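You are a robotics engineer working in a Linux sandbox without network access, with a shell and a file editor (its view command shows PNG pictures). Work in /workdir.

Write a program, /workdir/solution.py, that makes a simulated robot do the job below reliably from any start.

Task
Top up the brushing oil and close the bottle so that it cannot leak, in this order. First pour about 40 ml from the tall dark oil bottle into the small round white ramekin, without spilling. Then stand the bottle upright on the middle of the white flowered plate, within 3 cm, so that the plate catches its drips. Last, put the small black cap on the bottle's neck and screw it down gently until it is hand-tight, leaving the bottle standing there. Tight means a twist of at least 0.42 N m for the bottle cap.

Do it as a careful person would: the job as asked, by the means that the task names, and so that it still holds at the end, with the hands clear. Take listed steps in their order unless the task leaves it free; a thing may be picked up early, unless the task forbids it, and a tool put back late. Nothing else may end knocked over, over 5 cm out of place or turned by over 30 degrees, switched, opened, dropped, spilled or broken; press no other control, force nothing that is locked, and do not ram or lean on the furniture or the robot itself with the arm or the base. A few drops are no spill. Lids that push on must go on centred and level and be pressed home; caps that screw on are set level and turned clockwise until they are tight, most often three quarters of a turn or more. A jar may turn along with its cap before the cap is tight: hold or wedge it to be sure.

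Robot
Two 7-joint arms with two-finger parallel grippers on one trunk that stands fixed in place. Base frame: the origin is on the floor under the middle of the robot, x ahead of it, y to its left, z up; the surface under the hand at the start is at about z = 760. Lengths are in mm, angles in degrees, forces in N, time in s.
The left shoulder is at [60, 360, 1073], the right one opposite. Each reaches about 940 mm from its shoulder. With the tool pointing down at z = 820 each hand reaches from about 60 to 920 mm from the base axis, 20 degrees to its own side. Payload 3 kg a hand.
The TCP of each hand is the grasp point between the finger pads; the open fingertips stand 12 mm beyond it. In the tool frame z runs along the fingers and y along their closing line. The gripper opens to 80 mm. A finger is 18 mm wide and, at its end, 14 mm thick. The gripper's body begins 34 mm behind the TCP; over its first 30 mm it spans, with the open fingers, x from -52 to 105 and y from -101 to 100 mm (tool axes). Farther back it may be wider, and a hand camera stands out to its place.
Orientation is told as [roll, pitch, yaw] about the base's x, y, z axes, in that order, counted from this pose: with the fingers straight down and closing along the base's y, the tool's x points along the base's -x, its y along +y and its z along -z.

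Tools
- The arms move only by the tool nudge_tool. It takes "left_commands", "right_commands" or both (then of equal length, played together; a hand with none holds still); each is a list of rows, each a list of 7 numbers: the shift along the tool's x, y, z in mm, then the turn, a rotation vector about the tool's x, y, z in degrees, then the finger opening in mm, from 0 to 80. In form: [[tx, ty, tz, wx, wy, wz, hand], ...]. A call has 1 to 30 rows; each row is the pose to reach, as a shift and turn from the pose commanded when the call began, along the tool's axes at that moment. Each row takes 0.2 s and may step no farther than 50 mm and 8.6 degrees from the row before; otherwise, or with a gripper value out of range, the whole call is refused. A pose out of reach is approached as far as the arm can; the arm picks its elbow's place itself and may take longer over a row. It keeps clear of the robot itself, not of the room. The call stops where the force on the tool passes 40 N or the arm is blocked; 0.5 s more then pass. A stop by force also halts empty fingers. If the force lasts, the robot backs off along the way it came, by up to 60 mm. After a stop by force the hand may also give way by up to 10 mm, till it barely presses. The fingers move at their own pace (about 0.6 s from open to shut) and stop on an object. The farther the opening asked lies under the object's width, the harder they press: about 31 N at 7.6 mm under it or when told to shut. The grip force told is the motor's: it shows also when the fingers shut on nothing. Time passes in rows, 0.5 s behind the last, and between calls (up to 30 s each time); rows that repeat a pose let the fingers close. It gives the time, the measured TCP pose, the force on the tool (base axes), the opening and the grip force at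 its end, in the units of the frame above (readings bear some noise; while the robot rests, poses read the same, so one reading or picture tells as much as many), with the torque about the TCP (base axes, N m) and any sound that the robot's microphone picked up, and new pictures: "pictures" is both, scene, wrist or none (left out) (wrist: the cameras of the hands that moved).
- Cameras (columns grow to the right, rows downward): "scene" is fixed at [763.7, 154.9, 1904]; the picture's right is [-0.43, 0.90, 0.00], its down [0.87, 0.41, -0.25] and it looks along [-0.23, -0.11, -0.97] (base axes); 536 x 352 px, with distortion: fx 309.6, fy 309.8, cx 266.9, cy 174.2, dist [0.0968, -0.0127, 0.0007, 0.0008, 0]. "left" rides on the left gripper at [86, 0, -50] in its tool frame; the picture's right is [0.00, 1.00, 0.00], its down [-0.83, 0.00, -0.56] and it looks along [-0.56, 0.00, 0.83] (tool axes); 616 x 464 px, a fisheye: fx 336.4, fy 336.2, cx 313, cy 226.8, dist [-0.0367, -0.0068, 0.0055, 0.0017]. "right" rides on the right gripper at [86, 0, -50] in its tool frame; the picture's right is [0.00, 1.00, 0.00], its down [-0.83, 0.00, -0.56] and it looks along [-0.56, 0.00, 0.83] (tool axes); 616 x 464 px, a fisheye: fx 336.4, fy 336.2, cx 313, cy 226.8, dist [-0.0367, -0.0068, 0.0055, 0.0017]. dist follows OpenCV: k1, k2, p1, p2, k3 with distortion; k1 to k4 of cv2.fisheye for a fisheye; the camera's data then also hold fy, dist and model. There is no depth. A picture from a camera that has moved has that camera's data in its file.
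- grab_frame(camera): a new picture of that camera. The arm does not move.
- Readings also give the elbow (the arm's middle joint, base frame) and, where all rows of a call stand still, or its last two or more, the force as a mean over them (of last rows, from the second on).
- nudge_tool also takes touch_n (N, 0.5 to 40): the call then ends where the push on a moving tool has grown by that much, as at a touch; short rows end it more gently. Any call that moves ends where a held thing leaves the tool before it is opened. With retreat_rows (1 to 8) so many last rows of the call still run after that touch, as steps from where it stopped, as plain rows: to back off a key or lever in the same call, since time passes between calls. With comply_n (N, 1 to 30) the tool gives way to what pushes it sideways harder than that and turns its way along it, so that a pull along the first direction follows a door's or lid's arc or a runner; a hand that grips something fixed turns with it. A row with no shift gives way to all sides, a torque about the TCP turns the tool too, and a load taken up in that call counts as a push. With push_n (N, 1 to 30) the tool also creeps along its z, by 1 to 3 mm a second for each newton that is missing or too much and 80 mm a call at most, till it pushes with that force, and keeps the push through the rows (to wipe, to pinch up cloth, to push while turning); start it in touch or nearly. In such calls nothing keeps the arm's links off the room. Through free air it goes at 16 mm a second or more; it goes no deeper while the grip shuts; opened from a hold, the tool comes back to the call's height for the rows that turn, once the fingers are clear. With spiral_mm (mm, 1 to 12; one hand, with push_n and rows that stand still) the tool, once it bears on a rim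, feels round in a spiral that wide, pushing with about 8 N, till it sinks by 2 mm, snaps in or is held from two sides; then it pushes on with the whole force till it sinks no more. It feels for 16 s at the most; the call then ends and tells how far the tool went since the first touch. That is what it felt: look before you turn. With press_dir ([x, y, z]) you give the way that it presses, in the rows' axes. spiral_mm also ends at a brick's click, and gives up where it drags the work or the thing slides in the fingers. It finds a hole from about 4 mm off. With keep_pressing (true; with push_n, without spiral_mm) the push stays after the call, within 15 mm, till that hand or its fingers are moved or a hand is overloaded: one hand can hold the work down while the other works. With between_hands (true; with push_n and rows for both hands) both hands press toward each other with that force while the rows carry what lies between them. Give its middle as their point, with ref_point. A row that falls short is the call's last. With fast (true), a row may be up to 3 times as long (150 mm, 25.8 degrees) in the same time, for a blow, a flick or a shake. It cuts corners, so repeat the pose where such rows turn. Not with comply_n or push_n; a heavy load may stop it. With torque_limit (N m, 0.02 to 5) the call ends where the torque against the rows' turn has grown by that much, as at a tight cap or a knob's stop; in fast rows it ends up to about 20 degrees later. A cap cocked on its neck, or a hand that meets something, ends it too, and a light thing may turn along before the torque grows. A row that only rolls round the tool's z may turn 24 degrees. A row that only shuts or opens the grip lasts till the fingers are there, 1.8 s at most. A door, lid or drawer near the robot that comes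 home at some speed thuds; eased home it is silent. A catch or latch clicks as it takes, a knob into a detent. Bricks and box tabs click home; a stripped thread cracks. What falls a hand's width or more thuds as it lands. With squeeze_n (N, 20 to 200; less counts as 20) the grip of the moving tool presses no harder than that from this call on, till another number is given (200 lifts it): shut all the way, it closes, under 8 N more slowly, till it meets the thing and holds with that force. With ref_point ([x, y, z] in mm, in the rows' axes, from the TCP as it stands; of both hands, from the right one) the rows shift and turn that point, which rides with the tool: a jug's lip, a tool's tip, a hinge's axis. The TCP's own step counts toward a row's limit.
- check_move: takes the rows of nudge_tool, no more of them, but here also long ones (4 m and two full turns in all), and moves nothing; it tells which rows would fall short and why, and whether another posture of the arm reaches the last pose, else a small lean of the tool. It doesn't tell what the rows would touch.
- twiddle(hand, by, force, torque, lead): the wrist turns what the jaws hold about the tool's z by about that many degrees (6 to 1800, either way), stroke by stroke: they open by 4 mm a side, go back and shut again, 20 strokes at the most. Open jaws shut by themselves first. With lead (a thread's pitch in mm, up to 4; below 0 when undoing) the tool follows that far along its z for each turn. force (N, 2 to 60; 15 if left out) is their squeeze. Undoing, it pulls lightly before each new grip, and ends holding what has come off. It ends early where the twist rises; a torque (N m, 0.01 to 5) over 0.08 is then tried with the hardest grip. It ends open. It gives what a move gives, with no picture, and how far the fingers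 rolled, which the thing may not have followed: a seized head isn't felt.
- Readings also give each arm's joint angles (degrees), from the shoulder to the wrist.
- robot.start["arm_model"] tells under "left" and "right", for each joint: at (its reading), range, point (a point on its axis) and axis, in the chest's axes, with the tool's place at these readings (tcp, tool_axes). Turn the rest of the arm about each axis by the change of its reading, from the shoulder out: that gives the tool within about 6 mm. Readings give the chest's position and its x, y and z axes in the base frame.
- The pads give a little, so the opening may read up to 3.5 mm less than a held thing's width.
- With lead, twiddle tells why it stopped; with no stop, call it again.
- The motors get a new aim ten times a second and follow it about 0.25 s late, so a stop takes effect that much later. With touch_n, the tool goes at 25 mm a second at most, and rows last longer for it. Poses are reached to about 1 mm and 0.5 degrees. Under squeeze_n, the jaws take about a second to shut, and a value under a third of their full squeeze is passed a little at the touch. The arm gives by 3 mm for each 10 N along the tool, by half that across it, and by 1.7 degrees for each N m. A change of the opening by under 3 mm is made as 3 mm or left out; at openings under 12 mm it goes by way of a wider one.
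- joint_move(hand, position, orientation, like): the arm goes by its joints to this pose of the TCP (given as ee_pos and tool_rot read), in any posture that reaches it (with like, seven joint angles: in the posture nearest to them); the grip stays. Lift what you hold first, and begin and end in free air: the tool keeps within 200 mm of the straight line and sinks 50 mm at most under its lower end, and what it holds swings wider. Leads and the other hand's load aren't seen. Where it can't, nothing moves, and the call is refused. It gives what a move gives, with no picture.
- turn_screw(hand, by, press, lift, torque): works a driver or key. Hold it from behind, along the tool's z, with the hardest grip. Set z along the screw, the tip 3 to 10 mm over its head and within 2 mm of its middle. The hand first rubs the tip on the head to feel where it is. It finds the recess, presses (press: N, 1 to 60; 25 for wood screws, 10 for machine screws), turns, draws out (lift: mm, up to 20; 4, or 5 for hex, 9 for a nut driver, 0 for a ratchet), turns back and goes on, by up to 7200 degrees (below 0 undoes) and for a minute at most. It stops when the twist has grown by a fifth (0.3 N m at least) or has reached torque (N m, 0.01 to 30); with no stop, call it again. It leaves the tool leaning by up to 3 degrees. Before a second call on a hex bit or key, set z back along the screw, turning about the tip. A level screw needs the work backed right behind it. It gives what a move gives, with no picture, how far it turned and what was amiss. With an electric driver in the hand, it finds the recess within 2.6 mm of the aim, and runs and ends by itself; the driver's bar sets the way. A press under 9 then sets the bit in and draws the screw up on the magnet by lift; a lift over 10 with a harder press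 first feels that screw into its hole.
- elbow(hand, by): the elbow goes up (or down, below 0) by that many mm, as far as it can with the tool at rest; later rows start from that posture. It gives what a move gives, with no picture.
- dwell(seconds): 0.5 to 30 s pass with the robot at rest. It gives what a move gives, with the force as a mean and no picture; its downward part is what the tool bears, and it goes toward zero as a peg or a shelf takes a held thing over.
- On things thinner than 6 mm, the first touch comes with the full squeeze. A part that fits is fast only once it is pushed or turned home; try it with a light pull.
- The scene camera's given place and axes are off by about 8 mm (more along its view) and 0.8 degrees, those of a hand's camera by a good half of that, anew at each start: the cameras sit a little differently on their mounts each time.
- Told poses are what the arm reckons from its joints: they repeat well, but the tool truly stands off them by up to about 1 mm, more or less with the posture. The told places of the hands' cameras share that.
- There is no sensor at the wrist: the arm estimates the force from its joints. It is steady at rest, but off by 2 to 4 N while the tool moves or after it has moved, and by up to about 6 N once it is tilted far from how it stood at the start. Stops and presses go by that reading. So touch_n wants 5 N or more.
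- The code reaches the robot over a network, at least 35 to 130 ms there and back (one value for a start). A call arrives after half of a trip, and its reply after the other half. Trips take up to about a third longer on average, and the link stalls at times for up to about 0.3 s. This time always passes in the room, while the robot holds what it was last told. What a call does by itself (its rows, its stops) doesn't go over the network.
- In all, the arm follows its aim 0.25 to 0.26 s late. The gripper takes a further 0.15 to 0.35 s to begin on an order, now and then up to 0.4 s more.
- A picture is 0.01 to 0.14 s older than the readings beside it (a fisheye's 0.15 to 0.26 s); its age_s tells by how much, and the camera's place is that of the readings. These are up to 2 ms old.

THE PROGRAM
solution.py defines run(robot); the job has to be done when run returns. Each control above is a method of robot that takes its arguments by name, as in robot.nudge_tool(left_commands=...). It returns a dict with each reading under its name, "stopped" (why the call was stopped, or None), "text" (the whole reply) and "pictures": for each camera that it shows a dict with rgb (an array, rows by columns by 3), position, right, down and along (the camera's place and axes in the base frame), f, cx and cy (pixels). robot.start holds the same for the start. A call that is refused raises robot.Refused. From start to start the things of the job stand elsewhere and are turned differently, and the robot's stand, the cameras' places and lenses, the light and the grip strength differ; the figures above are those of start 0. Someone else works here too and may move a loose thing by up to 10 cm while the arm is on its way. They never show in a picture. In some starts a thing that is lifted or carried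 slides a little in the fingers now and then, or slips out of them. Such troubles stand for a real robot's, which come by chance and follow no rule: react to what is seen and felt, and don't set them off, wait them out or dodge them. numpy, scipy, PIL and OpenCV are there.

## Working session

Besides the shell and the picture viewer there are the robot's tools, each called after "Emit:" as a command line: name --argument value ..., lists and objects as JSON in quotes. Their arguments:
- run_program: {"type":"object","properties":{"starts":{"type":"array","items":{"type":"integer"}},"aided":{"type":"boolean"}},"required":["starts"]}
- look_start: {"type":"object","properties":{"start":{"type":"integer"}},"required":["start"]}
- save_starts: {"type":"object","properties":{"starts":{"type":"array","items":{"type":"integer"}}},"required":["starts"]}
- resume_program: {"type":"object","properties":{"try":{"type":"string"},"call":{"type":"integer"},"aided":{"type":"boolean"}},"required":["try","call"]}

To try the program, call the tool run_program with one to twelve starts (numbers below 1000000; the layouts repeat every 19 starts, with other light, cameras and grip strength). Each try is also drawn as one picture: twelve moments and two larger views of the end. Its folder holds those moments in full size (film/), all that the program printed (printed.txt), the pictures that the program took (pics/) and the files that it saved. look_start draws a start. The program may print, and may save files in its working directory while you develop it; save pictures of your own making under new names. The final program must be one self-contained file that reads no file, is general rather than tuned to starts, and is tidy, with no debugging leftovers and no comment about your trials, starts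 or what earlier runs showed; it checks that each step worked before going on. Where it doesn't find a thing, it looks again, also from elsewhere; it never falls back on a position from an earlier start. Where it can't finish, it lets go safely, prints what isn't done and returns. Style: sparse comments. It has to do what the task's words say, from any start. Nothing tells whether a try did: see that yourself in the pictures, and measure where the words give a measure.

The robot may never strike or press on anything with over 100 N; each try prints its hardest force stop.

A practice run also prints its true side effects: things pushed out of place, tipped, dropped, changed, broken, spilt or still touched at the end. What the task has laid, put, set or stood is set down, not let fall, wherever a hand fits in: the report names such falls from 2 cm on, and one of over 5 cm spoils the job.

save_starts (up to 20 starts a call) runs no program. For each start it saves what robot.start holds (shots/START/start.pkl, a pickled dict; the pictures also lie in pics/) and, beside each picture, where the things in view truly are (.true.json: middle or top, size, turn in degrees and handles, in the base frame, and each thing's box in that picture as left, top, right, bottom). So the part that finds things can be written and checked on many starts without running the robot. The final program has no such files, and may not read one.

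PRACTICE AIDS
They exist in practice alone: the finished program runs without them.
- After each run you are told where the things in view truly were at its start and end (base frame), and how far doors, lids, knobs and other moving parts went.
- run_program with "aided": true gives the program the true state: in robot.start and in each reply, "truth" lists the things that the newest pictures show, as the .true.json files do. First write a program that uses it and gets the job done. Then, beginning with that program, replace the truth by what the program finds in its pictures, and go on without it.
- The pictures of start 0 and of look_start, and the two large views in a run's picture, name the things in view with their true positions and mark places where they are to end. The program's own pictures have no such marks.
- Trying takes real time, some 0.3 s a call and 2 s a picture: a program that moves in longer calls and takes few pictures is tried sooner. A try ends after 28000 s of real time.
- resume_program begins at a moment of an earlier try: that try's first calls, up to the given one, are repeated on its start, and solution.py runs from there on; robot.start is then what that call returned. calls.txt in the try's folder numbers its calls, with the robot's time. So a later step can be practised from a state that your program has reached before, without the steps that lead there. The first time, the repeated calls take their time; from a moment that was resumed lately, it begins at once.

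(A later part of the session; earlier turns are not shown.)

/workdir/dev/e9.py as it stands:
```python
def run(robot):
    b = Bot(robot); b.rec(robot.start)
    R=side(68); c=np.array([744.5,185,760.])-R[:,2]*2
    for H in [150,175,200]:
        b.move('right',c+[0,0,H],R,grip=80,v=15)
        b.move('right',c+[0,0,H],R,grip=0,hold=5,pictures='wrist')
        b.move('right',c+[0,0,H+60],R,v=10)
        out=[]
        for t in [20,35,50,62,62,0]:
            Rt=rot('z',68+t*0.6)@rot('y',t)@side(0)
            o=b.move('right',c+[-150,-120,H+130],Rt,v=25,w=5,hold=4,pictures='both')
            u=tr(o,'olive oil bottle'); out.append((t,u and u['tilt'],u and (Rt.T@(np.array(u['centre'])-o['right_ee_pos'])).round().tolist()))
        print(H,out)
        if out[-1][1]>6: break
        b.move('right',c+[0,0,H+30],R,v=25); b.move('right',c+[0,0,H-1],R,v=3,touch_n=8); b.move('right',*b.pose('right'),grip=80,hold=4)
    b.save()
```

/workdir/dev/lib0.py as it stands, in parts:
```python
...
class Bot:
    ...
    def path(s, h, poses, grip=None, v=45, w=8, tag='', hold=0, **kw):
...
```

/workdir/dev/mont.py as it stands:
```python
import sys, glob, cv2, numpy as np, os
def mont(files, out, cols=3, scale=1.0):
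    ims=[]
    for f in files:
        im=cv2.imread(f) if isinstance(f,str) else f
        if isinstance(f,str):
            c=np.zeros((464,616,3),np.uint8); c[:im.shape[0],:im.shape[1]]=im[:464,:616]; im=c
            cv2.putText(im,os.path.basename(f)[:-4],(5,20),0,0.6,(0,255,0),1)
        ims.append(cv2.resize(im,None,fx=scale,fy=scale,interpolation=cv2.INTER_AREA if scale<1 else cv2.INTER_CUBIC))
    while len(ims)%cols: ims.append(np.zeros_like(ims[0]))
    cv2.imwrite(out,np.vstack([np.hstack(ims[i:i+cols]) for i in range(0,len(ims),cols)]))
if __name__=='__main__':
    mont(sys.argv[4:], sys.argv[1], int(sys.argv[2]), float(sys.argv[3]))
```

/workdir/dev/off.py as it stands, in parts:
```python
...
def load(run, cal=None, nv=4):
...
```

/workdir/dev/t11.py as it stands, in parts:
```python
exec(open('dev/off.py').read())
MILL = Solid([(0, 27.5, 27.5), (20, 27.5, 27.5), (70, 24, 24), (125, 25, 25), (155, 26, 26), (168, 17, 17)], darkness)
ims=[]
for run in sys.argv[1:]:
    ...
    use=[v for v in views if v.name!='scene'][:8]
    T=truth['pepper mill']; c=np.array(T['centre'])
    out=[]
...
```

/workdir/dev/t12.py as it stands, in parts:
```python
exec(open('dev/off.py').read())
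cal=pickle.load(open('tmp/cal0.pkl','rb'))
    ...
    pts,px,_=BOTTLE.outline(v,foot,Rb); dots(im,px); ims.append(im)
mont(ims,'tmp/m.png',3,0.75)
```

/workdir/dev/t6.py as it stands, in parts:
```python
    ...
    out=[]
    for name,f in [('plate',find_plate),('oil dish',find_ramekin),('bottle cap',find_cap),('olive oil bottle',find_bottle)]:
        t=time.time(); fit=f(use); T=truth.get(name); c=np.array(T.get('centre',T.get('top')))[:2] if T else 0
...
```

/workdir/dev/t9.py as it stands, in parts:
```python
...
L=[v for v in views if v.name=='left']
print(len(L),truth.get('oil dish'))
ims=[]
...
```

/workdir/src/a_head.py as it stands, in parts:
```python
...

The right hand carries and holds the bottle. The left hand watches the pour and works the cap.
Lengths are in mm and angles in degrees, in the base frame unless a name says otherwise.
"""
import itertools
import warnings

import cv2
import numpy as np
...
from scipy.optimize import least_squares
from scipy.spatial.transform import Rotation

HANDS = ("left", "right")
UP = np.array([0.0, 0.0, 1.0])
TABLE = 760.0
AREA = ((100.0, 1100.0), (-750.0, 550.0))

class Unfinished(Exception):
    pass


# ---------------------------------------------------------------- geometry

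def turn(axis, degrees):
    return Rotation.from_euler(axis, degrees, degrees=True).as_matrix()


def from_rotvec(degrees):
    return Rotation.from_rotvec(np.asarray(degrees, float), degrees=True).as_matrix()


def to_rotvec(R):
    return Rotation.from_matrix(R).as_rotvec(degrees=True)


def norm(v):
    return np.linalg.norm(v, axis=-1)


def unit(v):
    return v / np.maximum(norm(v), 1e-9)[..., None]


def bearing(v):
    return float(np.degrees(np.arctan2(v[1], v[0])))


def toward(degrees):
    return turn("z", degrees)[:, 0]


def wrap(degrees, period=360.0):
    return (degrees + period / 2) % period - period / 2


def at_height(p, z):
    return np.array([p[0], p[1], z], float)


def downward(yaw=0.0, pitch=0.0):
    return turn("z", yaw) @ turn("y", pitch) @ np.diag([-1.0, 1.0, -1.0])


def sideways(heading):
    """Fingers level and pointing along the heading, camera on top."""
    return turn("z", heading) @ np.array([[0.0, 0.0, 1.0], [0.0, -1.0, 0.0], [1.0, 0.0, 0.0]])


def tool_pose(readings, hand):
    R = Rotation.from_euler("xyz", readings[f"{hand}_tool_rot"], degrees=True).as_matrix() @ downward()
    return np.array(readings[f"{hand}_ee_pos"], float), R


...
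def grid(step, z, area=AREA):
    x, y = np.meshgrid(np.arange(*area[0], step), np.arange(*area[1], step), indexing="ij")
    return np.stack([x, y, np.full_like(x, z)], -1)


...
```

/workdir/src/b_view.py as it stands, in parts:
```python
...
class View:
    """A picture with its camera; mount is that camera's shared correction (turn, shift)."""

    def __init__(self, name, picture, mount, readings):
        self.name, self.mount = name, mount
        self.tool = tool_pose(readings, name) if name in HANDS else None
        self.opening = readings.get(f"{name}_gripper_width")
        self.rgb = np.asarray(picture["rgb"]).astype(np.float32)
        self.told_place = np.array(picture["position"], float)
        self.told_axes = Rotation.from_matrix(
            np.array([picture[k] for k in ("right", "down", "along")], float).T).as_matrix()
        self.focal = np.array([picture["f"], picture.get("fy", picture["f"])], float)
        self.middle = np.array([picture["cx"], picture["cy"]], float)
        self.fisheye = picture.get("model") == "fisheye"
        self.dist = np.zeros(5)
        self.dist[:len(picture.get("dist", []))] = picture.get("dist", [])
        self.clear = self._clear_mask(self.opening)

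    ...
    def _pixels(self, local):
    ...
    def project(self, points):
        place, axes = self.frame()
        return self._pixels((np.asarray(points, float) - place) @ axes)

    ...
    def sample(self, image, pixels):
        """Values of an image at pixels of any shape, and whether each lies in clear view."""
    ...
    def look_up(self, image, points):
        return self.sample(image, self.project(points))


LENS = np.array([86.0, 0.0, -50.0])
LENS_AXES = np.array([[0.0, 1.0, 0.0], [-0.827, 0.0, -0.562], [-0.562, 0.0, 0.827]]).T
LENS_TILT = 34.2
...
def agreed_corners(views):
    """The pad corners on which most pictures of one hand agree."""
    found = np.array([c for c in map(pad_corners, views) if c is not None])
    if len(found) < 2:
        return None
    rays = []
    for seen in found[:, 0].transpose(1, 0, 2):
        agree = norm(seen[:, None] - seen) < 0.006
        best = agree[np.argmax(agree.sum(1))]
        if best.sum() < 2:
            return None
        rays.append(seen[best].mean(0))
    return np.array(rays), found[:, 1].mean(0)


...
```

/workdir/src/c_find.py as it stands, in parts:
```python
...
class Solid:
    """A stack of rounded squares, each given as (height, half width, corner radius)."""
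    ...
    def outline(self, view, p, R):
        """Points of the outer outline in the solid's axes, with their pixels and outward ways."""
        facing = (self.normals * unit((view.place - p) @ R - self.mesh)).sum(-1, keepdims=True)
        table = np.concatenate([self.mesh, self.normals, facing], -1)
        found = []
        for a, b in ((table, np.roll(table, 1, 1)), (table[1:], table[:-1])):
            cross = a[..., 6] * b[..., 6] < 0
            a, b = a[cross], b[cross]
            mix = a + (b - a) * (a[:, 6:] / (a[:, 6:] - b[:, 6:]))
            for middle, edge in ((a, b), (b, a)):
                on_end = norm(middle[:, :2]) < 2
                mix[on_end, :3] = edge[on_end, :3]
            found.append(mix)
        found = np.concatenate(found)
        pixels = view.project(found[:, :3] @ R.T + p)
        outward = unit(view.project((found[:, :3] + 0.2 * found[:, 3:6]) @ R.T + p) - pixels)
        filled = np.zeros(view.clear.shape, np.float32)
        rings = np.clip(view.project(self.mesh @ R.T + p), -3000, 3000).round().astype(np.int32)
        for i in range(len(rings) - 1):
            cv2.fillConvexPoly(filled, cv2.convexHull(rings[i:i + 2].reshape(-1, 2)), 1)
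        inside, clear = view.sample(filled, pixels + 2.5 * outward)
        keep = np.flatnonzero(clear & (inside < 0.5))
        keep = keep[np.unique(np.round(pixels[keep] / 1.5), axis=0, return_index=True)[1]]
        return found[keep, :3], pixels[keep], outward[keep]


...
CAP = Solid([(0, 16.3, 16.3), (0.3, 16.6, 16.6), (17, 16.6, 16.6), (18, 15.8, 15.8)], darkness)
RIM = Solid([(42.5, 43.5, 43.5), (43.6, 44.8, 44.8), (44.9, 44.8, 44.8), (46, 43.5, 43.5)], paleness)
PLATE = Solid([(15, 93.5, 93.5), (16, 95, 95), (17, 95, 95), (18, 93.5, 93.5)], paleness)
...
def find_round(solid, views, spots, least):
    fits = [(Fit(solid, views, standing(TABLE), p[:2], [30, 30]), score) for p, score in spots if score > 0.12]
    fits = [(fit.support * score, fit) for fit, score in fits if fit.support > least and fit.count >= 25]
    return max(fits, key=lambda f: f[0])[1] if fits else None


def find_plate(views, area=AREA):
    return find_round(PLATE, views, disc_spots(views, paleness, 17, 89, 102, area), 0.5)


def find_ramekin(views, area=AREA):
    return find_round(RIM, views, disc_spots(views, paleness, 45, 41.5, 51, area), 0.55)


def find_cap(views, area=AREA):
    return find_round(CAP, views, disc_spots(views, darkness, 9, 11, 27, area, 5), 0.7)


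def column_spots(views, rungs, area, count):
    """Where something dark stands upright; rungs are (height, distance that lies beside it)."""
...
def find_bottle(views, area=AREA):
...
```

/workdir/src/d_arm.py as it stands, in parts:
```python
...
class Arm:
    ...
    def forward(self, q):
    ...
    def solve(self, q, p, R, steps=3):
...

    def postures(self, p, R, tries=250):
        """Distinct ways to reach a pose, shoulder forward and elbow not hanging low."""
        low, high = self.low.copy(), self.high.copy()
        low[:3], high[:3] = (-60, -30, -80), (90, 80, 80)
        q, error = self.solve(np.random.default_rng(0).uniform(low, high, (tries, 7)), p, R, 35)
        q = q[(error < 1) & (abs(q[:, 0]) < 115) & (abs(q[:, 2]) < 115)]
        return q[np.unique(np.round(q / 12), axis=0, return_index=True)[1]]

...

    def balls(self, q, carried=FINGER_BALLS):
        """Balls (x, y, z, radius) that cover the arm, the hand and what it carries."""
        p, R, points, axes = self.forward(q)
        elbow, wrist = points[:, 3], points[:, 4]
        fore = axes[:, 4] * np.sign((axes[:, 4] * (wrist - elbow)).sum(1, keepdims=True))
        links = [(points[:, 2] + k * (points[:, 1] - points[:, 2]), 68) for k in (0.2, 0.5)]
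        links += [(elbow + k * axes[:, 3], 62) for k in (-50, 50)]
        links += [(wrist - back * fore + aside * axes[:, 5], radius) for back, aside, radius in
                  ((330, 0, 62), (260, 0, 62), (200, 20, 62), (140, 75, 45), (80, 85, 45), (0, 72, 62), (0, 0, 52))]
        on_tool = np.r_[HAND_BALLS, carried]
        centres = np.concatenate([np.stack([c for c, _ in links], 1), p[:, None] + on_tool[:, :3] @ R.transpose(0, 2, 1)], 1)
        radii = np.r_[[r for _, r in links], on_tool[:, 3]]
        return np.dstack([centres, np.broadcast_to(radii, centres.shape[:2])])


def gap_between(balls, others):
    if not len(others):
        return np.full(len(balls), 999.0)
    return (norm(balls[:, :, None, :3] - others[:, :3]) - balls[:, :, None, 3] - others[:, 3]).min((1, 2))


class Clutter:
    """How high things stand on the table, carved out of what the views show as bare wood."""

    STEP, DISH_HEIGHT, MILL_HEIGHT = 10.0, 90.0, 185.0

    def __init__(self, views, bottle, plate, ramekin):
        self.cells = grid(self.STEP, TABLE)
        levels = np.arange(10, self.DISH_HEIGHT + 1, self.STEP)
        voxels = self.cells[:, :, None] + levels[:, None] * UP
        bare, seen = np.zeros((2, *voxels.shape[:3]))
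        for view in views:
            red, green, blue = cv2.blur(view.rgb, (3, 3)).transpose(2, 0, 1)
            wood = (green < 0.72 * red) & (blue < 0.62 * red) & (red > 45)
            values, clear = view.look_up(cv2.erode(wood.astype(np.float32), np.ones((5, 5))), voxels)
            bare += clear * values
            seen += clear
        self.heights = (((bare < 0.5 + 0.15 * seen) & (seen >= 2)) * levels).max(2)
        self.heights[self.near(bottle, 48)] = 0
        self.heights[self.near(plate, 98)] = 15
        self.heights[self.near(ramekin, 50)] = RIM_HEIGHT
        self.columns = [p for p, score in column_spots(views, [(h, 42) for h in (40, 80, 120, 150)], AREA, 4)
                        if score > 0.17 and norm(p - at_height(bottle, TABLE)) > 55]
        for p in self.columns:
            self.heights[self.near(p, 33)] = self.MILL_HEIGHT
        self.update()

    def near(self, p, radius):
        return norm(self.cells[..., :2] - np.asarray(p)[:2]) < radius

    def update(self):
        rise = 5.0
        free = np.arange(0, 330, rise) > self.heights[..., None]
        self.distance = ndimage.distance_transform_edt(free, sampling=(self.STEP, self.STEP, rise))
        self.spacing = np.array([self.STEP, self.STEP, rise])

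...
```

```bash
cd /workdir && python3 - <<'EOF'
import re
p='src/a_head.py'; s=open(p).read()
s=s.replace('''The right hand carries and holds the bottle. The left hand watches the pour and works the cap.
''','''One hand carries and holds the bottle. The other watches it, reads the oil level and works the cap.
''')
s=s.replace("import warnings\n","import warnings\nfrom collections import namedtuple\n")
s=s.replace("from scipy.spatial.transform","from scipy.spatial.distance import cdist\nfrom scipy.spatial.transform")
s=s.replace('''class Unfinished(Exception):
    pass
''','''class Unfinished(Exception):
    pass


class Halted(Unfinished):
    pass
''')
s=s.replace('''HANDS = ("left", "right")
''','''HANDS = ("left", "right")
OTHER = {"left": "right", "right": "left"}
''')
s=s.rstrip('\n')+'''


def blocked(eye, points, balls):
    """Which points are hidden from the eye by balls (x, y, z, radius)."""
    rays, centres = unit(points - eye), balls[:, :3] - eye
    along = rays @ centres.T
    before = (along > 0) & (along < norm(points - eye)[:, None])
    return (before & (norm(centres) ** 2 - along ** 2 < balls[:, 3] ** 2)).any(1)


'''
open(p,'w').write(s)

p='src/b_view.py'; s=open(p).read()
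s=s.replace('''    def __init__(self, name, picture, mount, readings):
        self.name, self.mount = name, mount
''','''    def __init__(self, name, picture, mount, readings, blockers=np.zeros((0, 4))):
        self.name, self.mount, self.blockers = name, mount, blockers
''')
s=s.replace('''        return self.sample(image, self.project(points))
''','''        return self.sample(image, self.project(points))

    def shows(self, local):
        return self.sample(self.clear, self._pixels(local))[1]
''')
open(p,'w').write(s)

p='src/c_find.py'; s=open(p).read()
s=s.replace('''        keep = np.flatnonzero(clear & (inside < 0.5))
''','''        keep = np.flatnonzero(clear & (inside < 0.5) & ~blocked(view.place, found[:, :3] @ R.T + p, view.blockers))
''')
s=s.replace('''RIM = Solid(''','''MILL = Solid([(0, 27.5, 27.5), (20, 27.5, 27.5), (70, 24, 24), (125, 25, 25), (155, 26, 26), (168, 17, 17)], darkness)
RIM = Solid(''')
s=s.rstrip('\n')+'''


def find_mill(views, bottle):
    spots = column_spots(views, [(h, 42) for h in (40, 80, 120, 150)], AREA, 5)
    return find_round(MILL, views, [(p, 1.0) for p, _ in spots if norm((p - bottle)[:2]) > 55], 0.55)


'''
open(p,'w').write(s)

p='src/d_arm.py'; s=open(p).read()
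a=s.index('    def postures'); b=s.index('    def balls')
s=s[:a]+'''    def postures(self, p, R, now, tries):
        """Distinct ways to reach the poses with the shoulder forward, and which pose each one reaches."""
        low, high = self.low.copy(), self.high.copy()
        low[:3], high[:3] = (-90, -30, -80), (90, 80, 80)
        seeds = np.random.default_rng(0).uniform(low, high, (len(p), tries, 7))
        seeds[:, :2] = now, self.at
        which = np.repeat(np.arange(len(p)), tries)
        q, error = self.solve(seeds.reshape(-1, 7), p[which], R[which], 35)
        good = (error < 1) & (abs(q[:, 0]) < 125) & (abs(q[:, 2]) < 125)
        q, which = q[good], which[good]
        distinct = np.unique(np.c_[which, np.round(q / 12)], axis=0, return_index=True)[1]
        return q[distinct], which[distinct]

    def margin(self, q):
        """Degrees left before a joint's end, a straight elbow or a wrist folded onto the forearm."""
        return np.min([np.minimum(q - self.low, self.high - q).min(1), q[:, 3] - 30, 160 - q[:, 5]], axis=0)

'''+s[b:]
a=s.index('def gap_between')
s=s[:a]+'''def gap_between(balls, others):
    gaps = (cdist(balls[..., :3].reshape(-1, 3), others[:, :3]) - others[:, 3]).min(1, initial=999.0)
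    return (gaps.reshape(balls.shape[:2]) - balls[..., 3]).min(1)


class Clutter:
    """What stands on the table: posts (radius, height) for the things found, and for all else
    a height map carved out of what the views show as bare wood."""

    POSTS = {"bottle": [(36, 238), (16, 311)], "ramekin": [(45, 46)], "plate": [(95, 18)], "cap": [(17, 18)],
             "mill": [(28, 160), (17, 170), (7, 180)]}
    SPACING = np.array([10.0, 10.0, 5.0])
    DISH_HEIGHT, UNSEEN_HEIGHT = 90.0, 350.0

    def __init__(self, views, places):
        self.places = places
        cells = grid(self.SPACING[0], TABLE)
        levels = np.arange(10, self.DISH_HEIGHT + 1, 10)
        voxels = cells[:, :, None] + levels[:, None] * UP
        bare = np.zeros(voxels.shape[:3])
        for view in views:
            red, green, blue = cv2.blur(view.rgb, (3, 3)).transpose(2, 0, 1)
            wood = (green < 0.72 * red) & (blue < 0.62 * red) & (red > 45)
            values, clear = view.look_up(cv2.erode(wood.astype(np.float32), np.ones((5, 5))), voxels)
            bare += clear * values
        self.heights = ((bare < 0.7) * levels).max(2)
        for name, p in places.items():
            self.heights[norm(cells[..., :2] - p[:2]) < self.POSTS[name][0][0] + 14] = 0
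        self.heights[:, 0] = self.UNSEEN_HEIGHT
        free = np.arange(0, 500, self.SPACING[2]) > self.heights[..., None]
        self.corner, self.distance = cells[0, 0], ndimage.distance_transform_edt(free, sampling=self.SPACING)

    def gap(self, balls, skip=()):
        index = np.moveaxis((balls[..., :3] - self.corner) / self.SPACING, -1, 0)
        distance = ndimage.map_coordinates(self.distance, index, order=1, mode="nearest")
        for name, p in self.places.items():
            if name not in skip:
                aside = norm(balls[..., :2] - p[:2])
                for radius, height in self.POSTS[name]:
                    above = balls[..., 2] - TABLE - height
                    distance = np.minimum(distance, np.hypot(np.maximum(aside - radius, 0), np.maximum(above, 0)))
        return (distance - balls[..., 3]).min(-1)


'''
open(p,'w').write(s)
EOF
cat > dev/prep.py <<'EOF'
exec(open('dev/off.py').read())
runs={int(r.split('start')[1])%19:os.path.basename(r) for r in sorted(glob.glob('runs/01[023]_start*'))}
ims=[]
for k in sorted(runs):
    cal,views,truth=load(runs[k])
    use=[v for v in views if v.name!='scene'][:8]
    b=find_bottle(use); fits=dict(bottle=b,plate=find_plate(use),ramekin=find_ramekin(use),cap=find_cap(use),mill=find_mill(use,b.p))
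    out=[]
    for n,tn in dict(bottle='olive oil bottle',plate='plate',ramekin='oil dish',cap='bottle cap',mill='pepper mill').items():
        T=truth.get(tn); f=fits[n]
        out.append(f"{n} "+('NONE' if f is None else f"{norm(f.p[:2]-np.array(T.get('centre',T.get('top')))[:2]):.1f}/{f.support:.2f}" if T else f"{f.p[:2].round()}/{f.support:.2f}"))
    print(k,*out,f"yaw {wrap(b.x[2]-truth['olive oil bottle']['yaw'],90):.1f}",sep=' | ')
    places={n:f.p for n,f in fits.items() if f}
    c=Clutter(use,places)
    start=pickle.load(open(f'runs/{runs[k]}/log.pkl','rb'))
    pickle.dump(dict(start=start[0][1],now={a:b for a,b in start[-1][1].items() if a!='pictures'},places=places,yaw=truth['olive oil bottle']['yaw'],heights=c.heights,distance=c.distance.astype(np.float32),corner=c.corner),open(f'tmp/lay{k}.pkl','wb'))
    im=cv2.resize(cv2.applyColorMap(np.clip(c.heights*2.3,0,255).astype(np.uint8),cv2.COLORMAP_JET),None,fx=2.4,fy=2.4,interpolation=cv2.INTER_NEAREST)
    for n,p in places.items(): cv2.circle(im,(int((p[1]+755)*.24),int((p[0]-95)*.24)),int(c.POSTS[n][0][0]*.24),(255,255,255),1)
    cv2.putText(im,str(k),(10,20),0,0.6,(255,255,255),1); ims.append(im)
mont(ims,'tmp/m.png',5)
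EOF
time python3 dev/prep.py
```

```text
0 | bottle 1.9/0.86 | plate 1.7/0.99 | ramekin 1.0/0.95 | cap 2.0/0.89 | mill 2.2/0.72 | yaw -0.0
1 | bottle 1.6/0.91 | plate 0.7/0.96 | ramekin 1.1/0.91 | cap [799.  31.]/0.83 | mill 1.4/0.78 | yaw 1.7
2 | bottle 0.5/0.83 | plate 2.0/0.99 | ramekin 2.2/0.83 | cap [798.  79.]/0.90 | mill 2.4/0.75 | yaw -5.0
3 | bottle 1.5/0.96 | plate 2.1/0.99 | ramekin 2.5/0.70 | cap [751.  30.]/0.81 | mill 2.2/0.80 | yaw -3.1
4 | bottle 0.6/0.95 | plate 0.7/1.00 | ramekin 0.8/0.94 | cap [800.  81.]/0.85 | mill 0.9/0.75 | yaw 1.1
5 | bottle 1.0/0.97 | plate 1.8/0.99 | ramekin 2.5/0.95 | cap [750.  80.]/0.90 | mill 0.6/0.80 | yaw 3.2
6 | bottle 1.9/0.97 | plate 1.0/0.99 | ramekin 1.3/0.95 | cap [800. 130.]/0.97 | mill 0.8/0.81 | yaw -0.2
7 | bottle 1.3/0.78 | plate 2.8/0.92 | ramekin 2.6/0.81 | cap NONE | mill 2.5/0.60 | yaw -3.8
8 | bottle 1.7/0.86 | plate 2.5/0.97 | ramekin 1.8/0.88 | cap [852.  80.]/0.95 | mill 1.6/0.78 | yaw 2.3
9 | bottle 1.1/0.91 | plate 1.1/0.98 | ramekin 2.1/0.82 | cap [798.  30.]/0.72 | mill 1.1/0.71 | yaw 1.5
10 | bottle 1.4/0.96 | plate 0.3/1.00 | ramekin 1.0/0.97 | cap [800.  79.]/0.97 | mill 0.6/0.80 | yaw 0.2
11 | bottle 0.9/0.93 | plate 0.8/1.00 | ramekin 1.2/0.95 | cap [800.  31.]/0.80 | mill 1.0/0.83 | yaw -4.3
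12 | bottle 0.9/0.92 | plate 0.3/0.99 | ramekin 1.2/0.95 | cap [850.  80.]/0.91 | mill 0.6/0.83 | yaw 3.0
13 | bottle 0.3/0.93 | plate 0.6/1.00 | ramekin 1.7/0.94 | cap [849.  32.]/0.73 | mill 1.5/0.80 | yaw -4.0
14 | bottle 1.3/0.96 | plate 2.1/0.99 | ramekin 1.6/0.95 | cap [800.  79.]/0.85 | mill 1.0/0.76 | yaw -1.5
15 | bottle 0.1/0.97 | plate 0.1/1.00 | ramekin 0.1/0.96 | cap [800.  80.]/0.91 | mill 0.8/0.67 | yaw 4.6
16 | bottle 2.1/0.97 | plate 1.4/1.00 | ramekin 1.9/0.96 | cap [800.  80.]/0.97 | mill 0.6/0.84 | yaw 0.0
17 | bottle 1.8/0.95 | plate 1.0/0.99 | ramekin 0.2/0.95 | cap [800.  29.]/0.93 | mill 1.4/0.84 | yaw -1.6
18 | bottle 0.5/0.94 | plate 0.3/1.00 | ramekin 0.9/0.96 | cap [800.  81.]/0.89 | mill 1.0/0.82 | yaw 3.6
real	1m42.180s
user	1m50.026s
sys	0m1.752s
```

View /workdir/tmp/m.png

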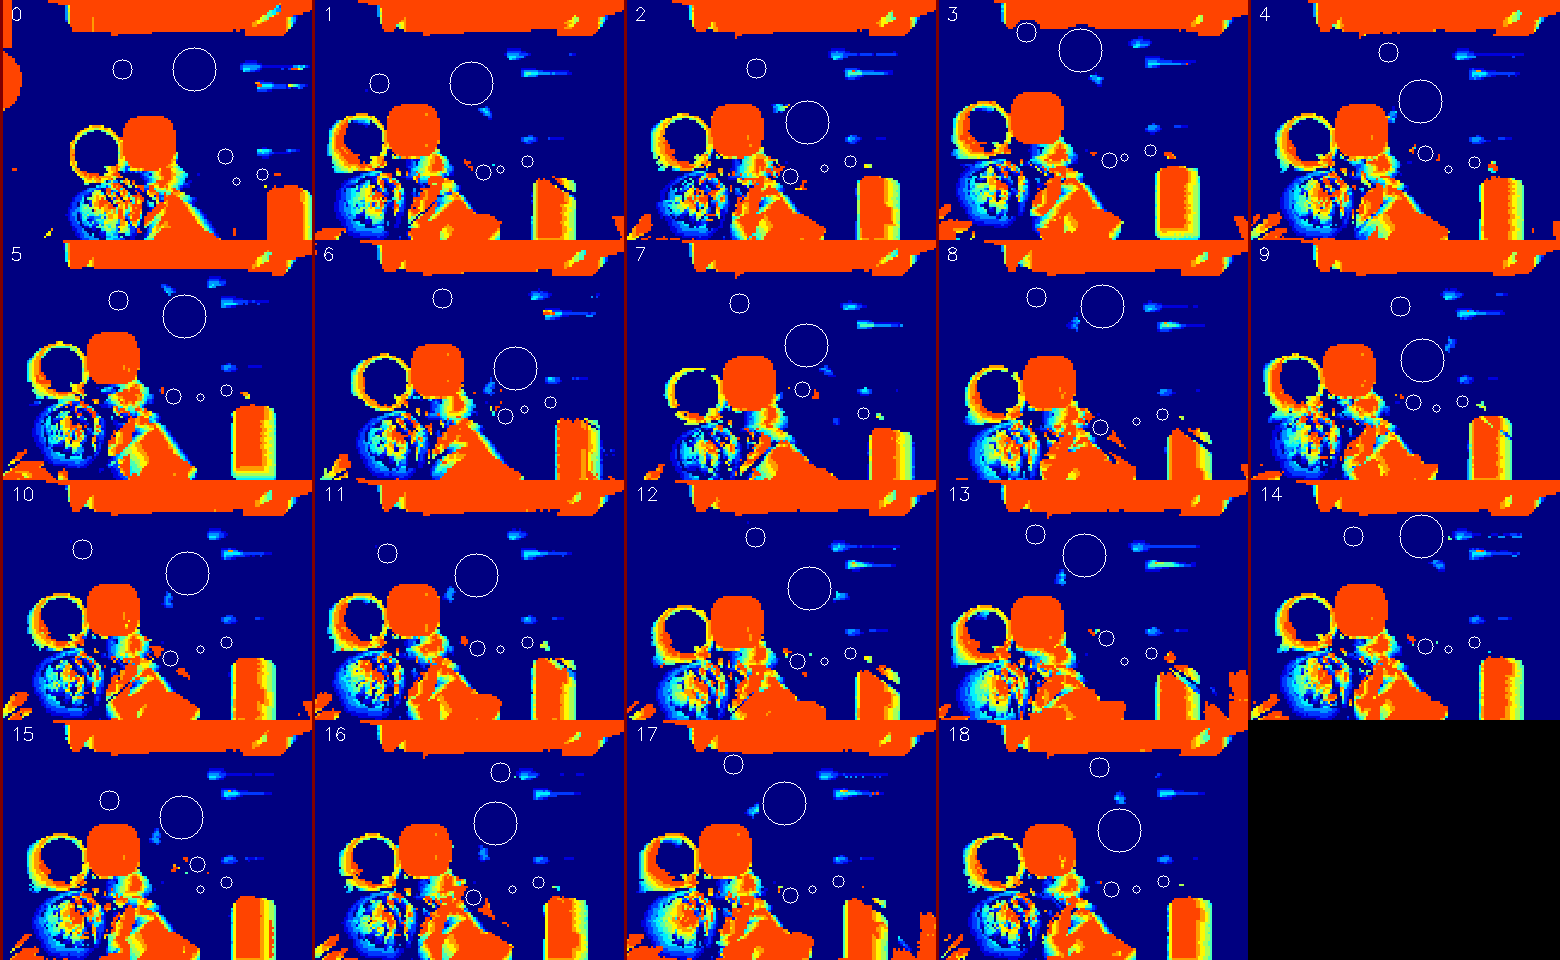

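```bash
cd /workdir && cat > src/e_rig.py <<'EOF'
# ---------------------------------------------------------------- planning and moving

class Hold:
    """How a tool sits on a thing. A thing's state is its place and its (azimuth, tilt, spin)."""

    def __init__(self, offset, R, thing=NO_BALLS, fingers=FINGER_BALLS):
        self.offset, self.R = np.array(offset, float), R
        self.balls = np.r_[fingers, np.c_[(thing[:, :3] - offset) @ R, thing[:, 3]]]

    def tool(self, states):
        states = np.asarray(states, float)
        R = Rotation.from_euler("ZYZ", states[..., 3:], degrees=True).as_matrix()
        return states[..., :3] + R @ self.offset, R @ self.R

    def thing(self, p, R):
        return p - R @ self.R.T @ self.offset, R @ self.R.T


# A leg's routes(state) lists (waypoint states, price), each with the same number of waypoints.
Leg = namedtuple("Leg", "routes hold skip others", defaults=((), NO_BALLS))
Plan = namedtuple("Plan", "cost joints state routes paths")
HOPELESS = 1000.0


class Rig:
    def __init__(self, robot):
        self.robot, self.now, self.clutter = robot, robot.start, None
        self.arms = {hand: Arm(robot.start, hand) for hand in HANDS}
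        self.aims = {hand: self.pose(hand) for hand in HANDS}
        self.openings = dict.fromkeys(HANDS, 80.0)
        self.mounts = {hand: np.zeros(6) for hand in HANDS}
        self.first_views = {hand: self.look(hand) for hand in HANDS}
        columns = [(*arm.shoulder[:2], arm.shoulder[2] + z, 92) for arm in self.arms.values() for z in (-300, -200, -100, 0)]
        self.body = np.array(columns + [(-90, 0, z, 70) for z in range(800, 1600, 100)])

    def pose(self, hand):
        return tool_pose(self.now, hand)

    def joints(self, hand):
        return np.array(self.now[f"{hand}_joint angles"], float)

    def width(self, hand):
        return self.now[f"{hand}_gripper_width"]

    def balls(self, hand, carried=FINGER_BALLS):
        return self.arms[hand].balls(self.joints(hand), carried)[0]

    def look(self, hand):
        picture = self.robot.grab_frame(camera=hand)["pictures"][hand]
        return View(hand, picture, self.mounts[hand], self.now, self.balls(OTHER[hand]))

    def strain(self, hand, q, carried=FINGER_BALLS, others=NO_BALLS, skip=()):
        """Near 0 for a posture with room all round, 1 where it touches something or a joint's end."""
        balls = self.arms[hand].balls(q, carried)
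        gaps = [self.clutter.gap(balls, skip), gap_between(balls[:, 5:], self.body),
                gap_between(balls, others), 2 * self.arms[hand].margin(q) - 2]
        return np.exp(-np.maximum(gaps, -80) / 12).sum(0)

    def follow(self, hand, q, routes, leg):
        """Predicts the joints along many routes at once, and rates each route."""
        steps = np.diff(routes, axis=1)
        counts = np.maximum(norm(steps[..., :3]) / 50, norm(steps[..., 3:]) / 15).max(0).astype(int) + 1
        path, worst, total = [q], np.zeros(len(q)), np.zeros(len(q))
        for i, count in enumerate(counts):
            for share in np.arange(1, count + 1) / count:
                live, q = np.flatnonzero(worst < 1.6), q.copy()
                if len(live):
                    q[live], error = self.arms[hand].solve(q[live], *leg.hold.tool(routes[live, i] + share * steps[live, i]))
                    strain = self.strain(hand, q[live], leg.hold.balls, leg.others, leg.skip) + (error / 4) ** 2
                    worst[live] = np.maximum(worst[live], strain)
                    total[live] += strain / counts.sum() + 2e-5 * norm(q[live] - path[-1][live]) ** 2
                path.append(q)
        return np.where(worst < 1.6, worst + total, HOPELESS), np.stack(path, 1)

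    def plan(self, hand, starts, legs, keep=8):
        """The best chain of routes from any of the starts (price, joints, state), or None."""
        plans = [Plan(price, q, state, (), ()) for price, q, state in starts]
        for leg in legs:
            options = [(plan, np.array(route), price) for plan in plans for route, price in leg.routes(plan.state)]
            if not options:
                return None
            costs, paths = self.follow(hand, np.array([o[0].joints for o in options]), np.array([o[1] for o in options]), leg)
            plans = [Plan(plan.cost + price + cost, path[-1], route[-1], (*plan.routes, route), (*plan.paths, path))
                     for (plan, route, price), cost, path in zip(options, costs, paths) if cost < HOPELESS]
            plans = sorted(plans, key=lambda plan: plan.cost)[:keep]
        return plans[0] if plans else None

    def starts(self, hand, states, hold, tries):
        q, which = self.arms[hand].postures(*hold.tool(states), self.joints(hand), tries)
        return list(zip(0.0005 * norm(q - self.joints(hand)), q, np.array(states)[which]))

    def way_to(self, hand, goal, others):
        """Joint waypoints through free air, or None."""
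        arm, now = self.arms[hand], self.joints(hand)
        rng = np.random.default_rng(0)
        vias = (now + goal) / 2 + rng.uniform(0, 1, (300, 1)) * (arm.at - (now + goal) / 2)
        vias = np.clip(vias + rng.normal(0, 1, (300, 7)) * rng.uniform(0, 35, (300, 1)), arm.low, arm.high)
        vias[0] = (now + goal) / 2
        strains = [self.strain(hand, end + share * (vias - end), others=others) ** 0.4
                   for end in (now, goal) for share in np.linspace(0.08, 1, 12)]
        costs = np.max(strains, 0) + 2 * np.mean(strains, 0) + 0.002 * (norm(vias - now) + norm(vias - goal))
        best = np.argmin(costs)
        ends = self.strain(hand, np.array([now, goal]), others=others).max() ** 0.4
        return [vias[best], goal] if np.max(strains, 0)[best] < max(0.65, ends) else None

    def travel(self, hand, way):
        """Goes by the joints, in pieces short enough to keep to the planned way."""
        for goal in way:
            first = self.joints(hand)
            count = int(np.ceil(abs(goal - first).max() / 35))
            for q in np.linspace(first, goal, count + 1)[1:]:
                p, R = (x[0] for x in self.arms[hand].forward(q)[:2])
                with warnings.catch_warnings():
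                    warnings.simplefilter("ignore")
                    angles = Rotation.from_matrix(R @ downward().T).as_euler("xyz", degrees=True)
                stopped = self.call("joint_move", hand, position=p.tolist(), orientation=angles.tolist(), like=q.tolist())
                if stopped:
                    raise Halted(f"the {hand} arm was stopped: {stopped}")

    def call(self, control, hand, **arguments):
        self.now = getattr(self.robot, control)(hand=hand, **arguments)
        self.aims[hand] = self.pose(hand)
        return self.now["stopped"]

    def glide(self, hand, poses, step=30.0, swing=6.0, rest=2, opening=None, **options):
        """Goes in straight lines through the poses. With options, it tells why it stopped early."""
        if opening is not None:
            self.openings[hand] = float(opening)
        (p0, R0), queue, length = self.aims[hand], [], 0.0
        for p, R in poses:
            rotvec = to_rotvec(R0.T @ R)
            count = int(max(norm(p - p0) / step, norm(rotvec) / swing)) + 1
            queue += [(p0 + k * (p - p0), R0 @ from_rotvec(k * rotvec)) for k in np.arange(1, count + 1) / count]
            p0, R0, length = p, R, length + norm(p - p0)
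        queue += queue[-1:] * rest
        for first in range(0, len(queue), 30):
            p0, R0 = self.aims[hand]
            part = queue[first:first + 30]
            rows = [np.r_[(p - p0) @ R0, to_rotvec(R0.T @ R), self.openings[hand]].tolist() for p, R in part]
            self.now = self.robot.nudge_tool(**{f"{hand}_commands": rows}, **options)
            self.aims[hand] = part[-1]
            if self.now["stopped"]:
                break
        if self.now["stopped"] or length > 100 or "push_n" in options:
            self.aims[hand] = self.pose(hand)
        if self.now["stopped"] and not options:
            raise Halted(f"the {hand} arm was stopped: {self.now['stopped']}")
        return self.now["stopped"]

    def shift(self, hand, by, **options):
        p, R = self.aims[hand]
        return self.glide(hand, [(p + by, R)], **options)

    def grip(self, hand, opening):
        self.shift(hand, 0.0, opening=opening, rest=3)

    def carry(self, hand, hold, route, **options):
        states = [route[0]]
        for a, b in zip(route, route[1:]):
            states.extend(np.linspace(a, b, int(norm((b - a)[3:]) / 11) + 2)[1:])
        return self.glide(hand, zip(*hold.tool(states)), **options)

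    def watch(self, hand, points, sights, standing_in_way, coming=NO_BALLS, blockers=NO_BALLS):
        """Brings a hand's camera to see the points along one of the sights (azimuth, zenith, distance, price)."""
        poses, prices = [], []
        for (azimuth, zenith, distance, price), roll in itertools.product(sights, range(0, 360, 45)):
            sight = turn("z", azimuth) @ turn("y", 180 - zenith)
            eye, camera = points.mean(0) - distance * sight[:, 2], sight @ turn("z", roll) @ turn("x", -10)
            R = camera @ Rotation.from_matrix(LENS_AXES).as_matrix().T
            if R[2, 2] < -0.3:
                seen = self.first_views[hand].shows((points - eye) @ camera) & ~blocked(eye, points, blockers)
                poses.append((eye - R @ LENS, R))
                prices.append(price + 3 * (1 - seen.mean()))
        q, which = self.arms[hand].postures(*map(np.array, zip(*poses)), self.joints(hand), 4)
        strain = self.strain(hand, q, others=np.r_[standing_in_way, coming]) ** 0.4 if len(q) else np.zeros(0)
        costs = np.array(prices)[which] + 2 * strain + 0.001 * norm(q - self.joints(hand))
        for i in [i for i in np.argsort(costs) if strain[i] < 0.7][:5]:
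            way = self.way_to(hand, q[i], standing_in_way)
            if way:
                return self.travel(hand, way)
        raise Unfinished(f"the {hand} hand found no place to look from")


EOF
cat > src/f_routes.py <<'EOF'
# ---------------------------------------------------------------- routes

# The bottle's state is that of its middle, the cap's that of its foot.
MIDDLE = BOTTLE_HEIGHT / 2
BOTTLE_BALLS = np.array([(0, 0, z - MIDDLE, 36) for z in (25, 70, 115, 160, 205)] + [(0, 0, z - MIDDLE, 17) for z in (258, 292)])
CARRY_GRIP, STEADY_GRIP, CARRY_HEIGHT = 148.0, 203.0, 125.0
AT_BOTTLE = Hold((-2, 0, CARRY_GRIP - MIDDLE), sideways(0))
POUR_TILTS = np.array([66.0, 74.0, 82.0, 90.0, 98.0])
SAFE_TILT = 48.0


def upright(p, heading):
    return np.r_[p, heading, 0, 0]


def raised(state, by, back=0.0):
    return state + np.r_[by * UP - back * toward(state[3]), 0, 0, 0]


def approach(state):
    """From above the bottle's top, down beside it, and in."""
    return [raised(state, up, back) for up, back in ((230, 130), (70, 130), (10, 80), (0, 45), (0, 0))]


def pour_states(clutter, azimuth, spin):
    """The mouth stays just short of the ramekin's middle, as low as the bottle's body allows."""
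    axes = Rotation.from_euler("ZY", [(azimuth, tilt) for tilt in POUR_TILTS], degrees=True).apply(UP)
    heights = TABLE + RIM_HEIGHT + np.arange(42, 260, 4.0)
    middles = at_height(clutter.places["ramekin"], 0) - 10 * toward(azimuth) + heights[:, None, None] * UP - MIDDLE * axes
    balls = middles[:, :, None] + BOTTLE_BALLS[:, 2:3] * axes[:, None]
    radii = np.broadcast_to(BOTTLE_BALLS[:, 3:], (*balls.shape[:-1], 1))
    lowest = np.argmax(clutter.gap(np.concatenate([balls, radii], -1), ["bottle"]) > 20, axis=0)
    return np.array([np.r_[middles[k, i], azimuth, POUR_TILTS[i], spin] for i, k in enumerate(lowest)])


def crossings(state, goal):
    """Ways over the dishes to a goal, as (halfway state, whole turns added to the goal, price)."""
    for turns in np.outer(range(-720, 721, 360), (0, 0, 0, 1, 0, 0)):
        if abs((goal + turns - state)[[3, 5]].sum()) < 215:
            for tilt, up in ((SAFE_TILT / 2, 10), (SAFE_TILT - 5, 10), (SAFE_TILT / 2, 150)):
                halfway = raised((state + goal + turns) / 2, up)
                halfway[4] = tilt
                yield halfway, turns, up / 1000


def above_ramekin(pour):
    return np.r_[at_height(pour[0], max(pour[0, 2], TABLE + CARRY_HEIGHT + 130)), pour[0, 3], SAFE_TILT, pour[0, 5]]


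def to_ramekin(clutter):
    pours = [pour_states(clutter, azimuth, spin) for azimuth in range(-180, 180, 20) for spin in (-40, 0, 40)]

    def routes(state):
        for pour in pours:
            fall = pour[-2, 2] - TABLE - RIM_HEIGHT
            for halfway, turns, price in crossings(state, above_ramekin(pour)):
                yield ([state, halfway, above_ramekin(pour) + turns, *(pour + turns)],
                       price + (fall - 42) / 40 + abs(pour[0, 5]) / 400)
    return routes


def to_place(foot):
    def routes(state):
        for heading in range(-180, 180, 15):
            goal = upright(foot + (MIDDLE + CARRY_HEIGHT) * UP, heading)
            for halfway, turns, price in crossings(state, goal):
                yield [state, halfway, goal + turns], price
    return routes


def single(*moves):
    """One route only: steps (up, back) from where it begins."""
    return lambda state: [([state] + [raised(state, *move) for move in moves], 0.0)]


def tilt_back(clutter):
    def routes(state):
        pour = pour_states(clutter, state[3], state[5])
        return [([*pour[::-1], above_ramekin(pour)], 0.0)]
    return routes


EOF
cat > dev/fake.py <<'EOF'
exec(open('dev/off.py').read())
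def fake_rig(k):
    d=pickle.load(open(f'tmp/lay{k}.pkl','rb'))
    class Rb:
        start=d['start']
        def grab_frame(s,camera): return s.start
    rig=Rig(Rb()); rig.now=d['now']
    c=Clutter.__new__(Clutter); c.places=d['places']; c.distance=d['distance']; c.corner=d['corner']; c.heights=d['heights']; rig.clutter=c
    c.places['cap']=c.places['mill']+[30,-110,0]
    return rig,d['yaw']
EOF
cat > dev/t13.py <<'EOF'
exec(open('dev/fake.py').read())
for k in map(int,sys.argv[1:]):
    rig,yaw=fake_rig(k); c=rig.clutter; P=c.places
    held=Hold(AT_BOTTLE.offset,AT_BOTTLE.R,BOTTLE_BALLS)
    print('layout',k,P['bottle'][:2].round(),yaw,P['ramekin'][:2].round(),P['plate'][:2].round())
    for hand in HANDS:
        for heading in wrap(yaw+np.arange(4)*90.):
            if abs(wrap(heading-bearing(P['bottle']-rig.arms[hand].shoulder)))>125: continue
            t=time.time()
            state=upright(P['bottle']+MIDDLE*UP,heading); way=approach(state)
            legs=[Leg(lambda s:[(way+[raised(state,CARRY_HEIGHT)],0)],AT_BOTTLE,['bottle']),Leg(to_ramekin(c),held,['bottle']),Leg(tilt_back(c),held,['bottle']),Leg(to_place(P['plate']+5*UP),held,['bottle']),
                  Leg(single((-CARRY_HEIGHT,0),(55-CARRY_HEIGHT,0),(55-CARRY_HEIGHT,70)),AT_BOTTLE,['bottle'])]
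            st=rig.starts(hand,way[:1],AT_BOTTLE,200)
            p0=rig.plan(hand,st,legs[:1]); p=p0 and rig.plan(hand,st,legs)
            if p0: print('   ',hand,heading,f"grasp {p0.cost:.2f}",p and f"all {p.cost:.2f} q {p.paths[0][0].round()} pour {p.routes[1][-2][2:].round()} place {p.state[3]}",f"{time.time()-t:.1f}s")
EOF
(python3 dev/t13.py 0 1 2 3 4 5 6 7 8 9 > tmp/a.txt & python3 dev/t13.py 10 11 12 13 14 15 16 17 18 > tmp/b.txt; wait; cat tmp/a.txt tmp/b.txt)
```

```text
Traceback (most recent call last):
  File "/workdir/dev/t13.py", line 1, in <module>
    exec(open('dev/fake.py').read())
    ~~~~^^^^^^^^^^^^^^^^^^^^^^^^^^^^
  File "<string>", line 1, in <module>
  File "<string>", line 2, in <module>
  File "/workdir/src/e_rig.py", line 3, in <module>
    class Hold:
  File "/workdir/src/e_rig.py", line 6, in Hold
    def __init__(self, offset, R, thing=NO_BALLS, fingers=FINGER_BALLS):
                                        ^^^^^^^^
NameError: name 'NO_BALLS' is not defined. Did you mean: 'HAND_BALLS'?
Traceback (most recent call last):
  File "/workdir/dev/t13.py", line 1, in <module>
    exec(open('dev/fake.py').read())
    ~~~~^^^^^^^^^^^^^^^^^^^^^^^^^^^^
  File "<string>", line 1, in <module>
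  File "<string>", line 2, in <module>
  File "/workdir/src/e_rig.py", line 3, in <module>
    class Hold:
  File "/workdir/src/e_rig.py", line 6, in Hold
    def __init__(self, offset, R, thing=NO_BALLS, fingers=FINGER_BALLS):
                                        ^^^^^^^^
NameError: name 'NO_BALLS' is not defined. Did you mean: 'HAND_BALLS'?
```

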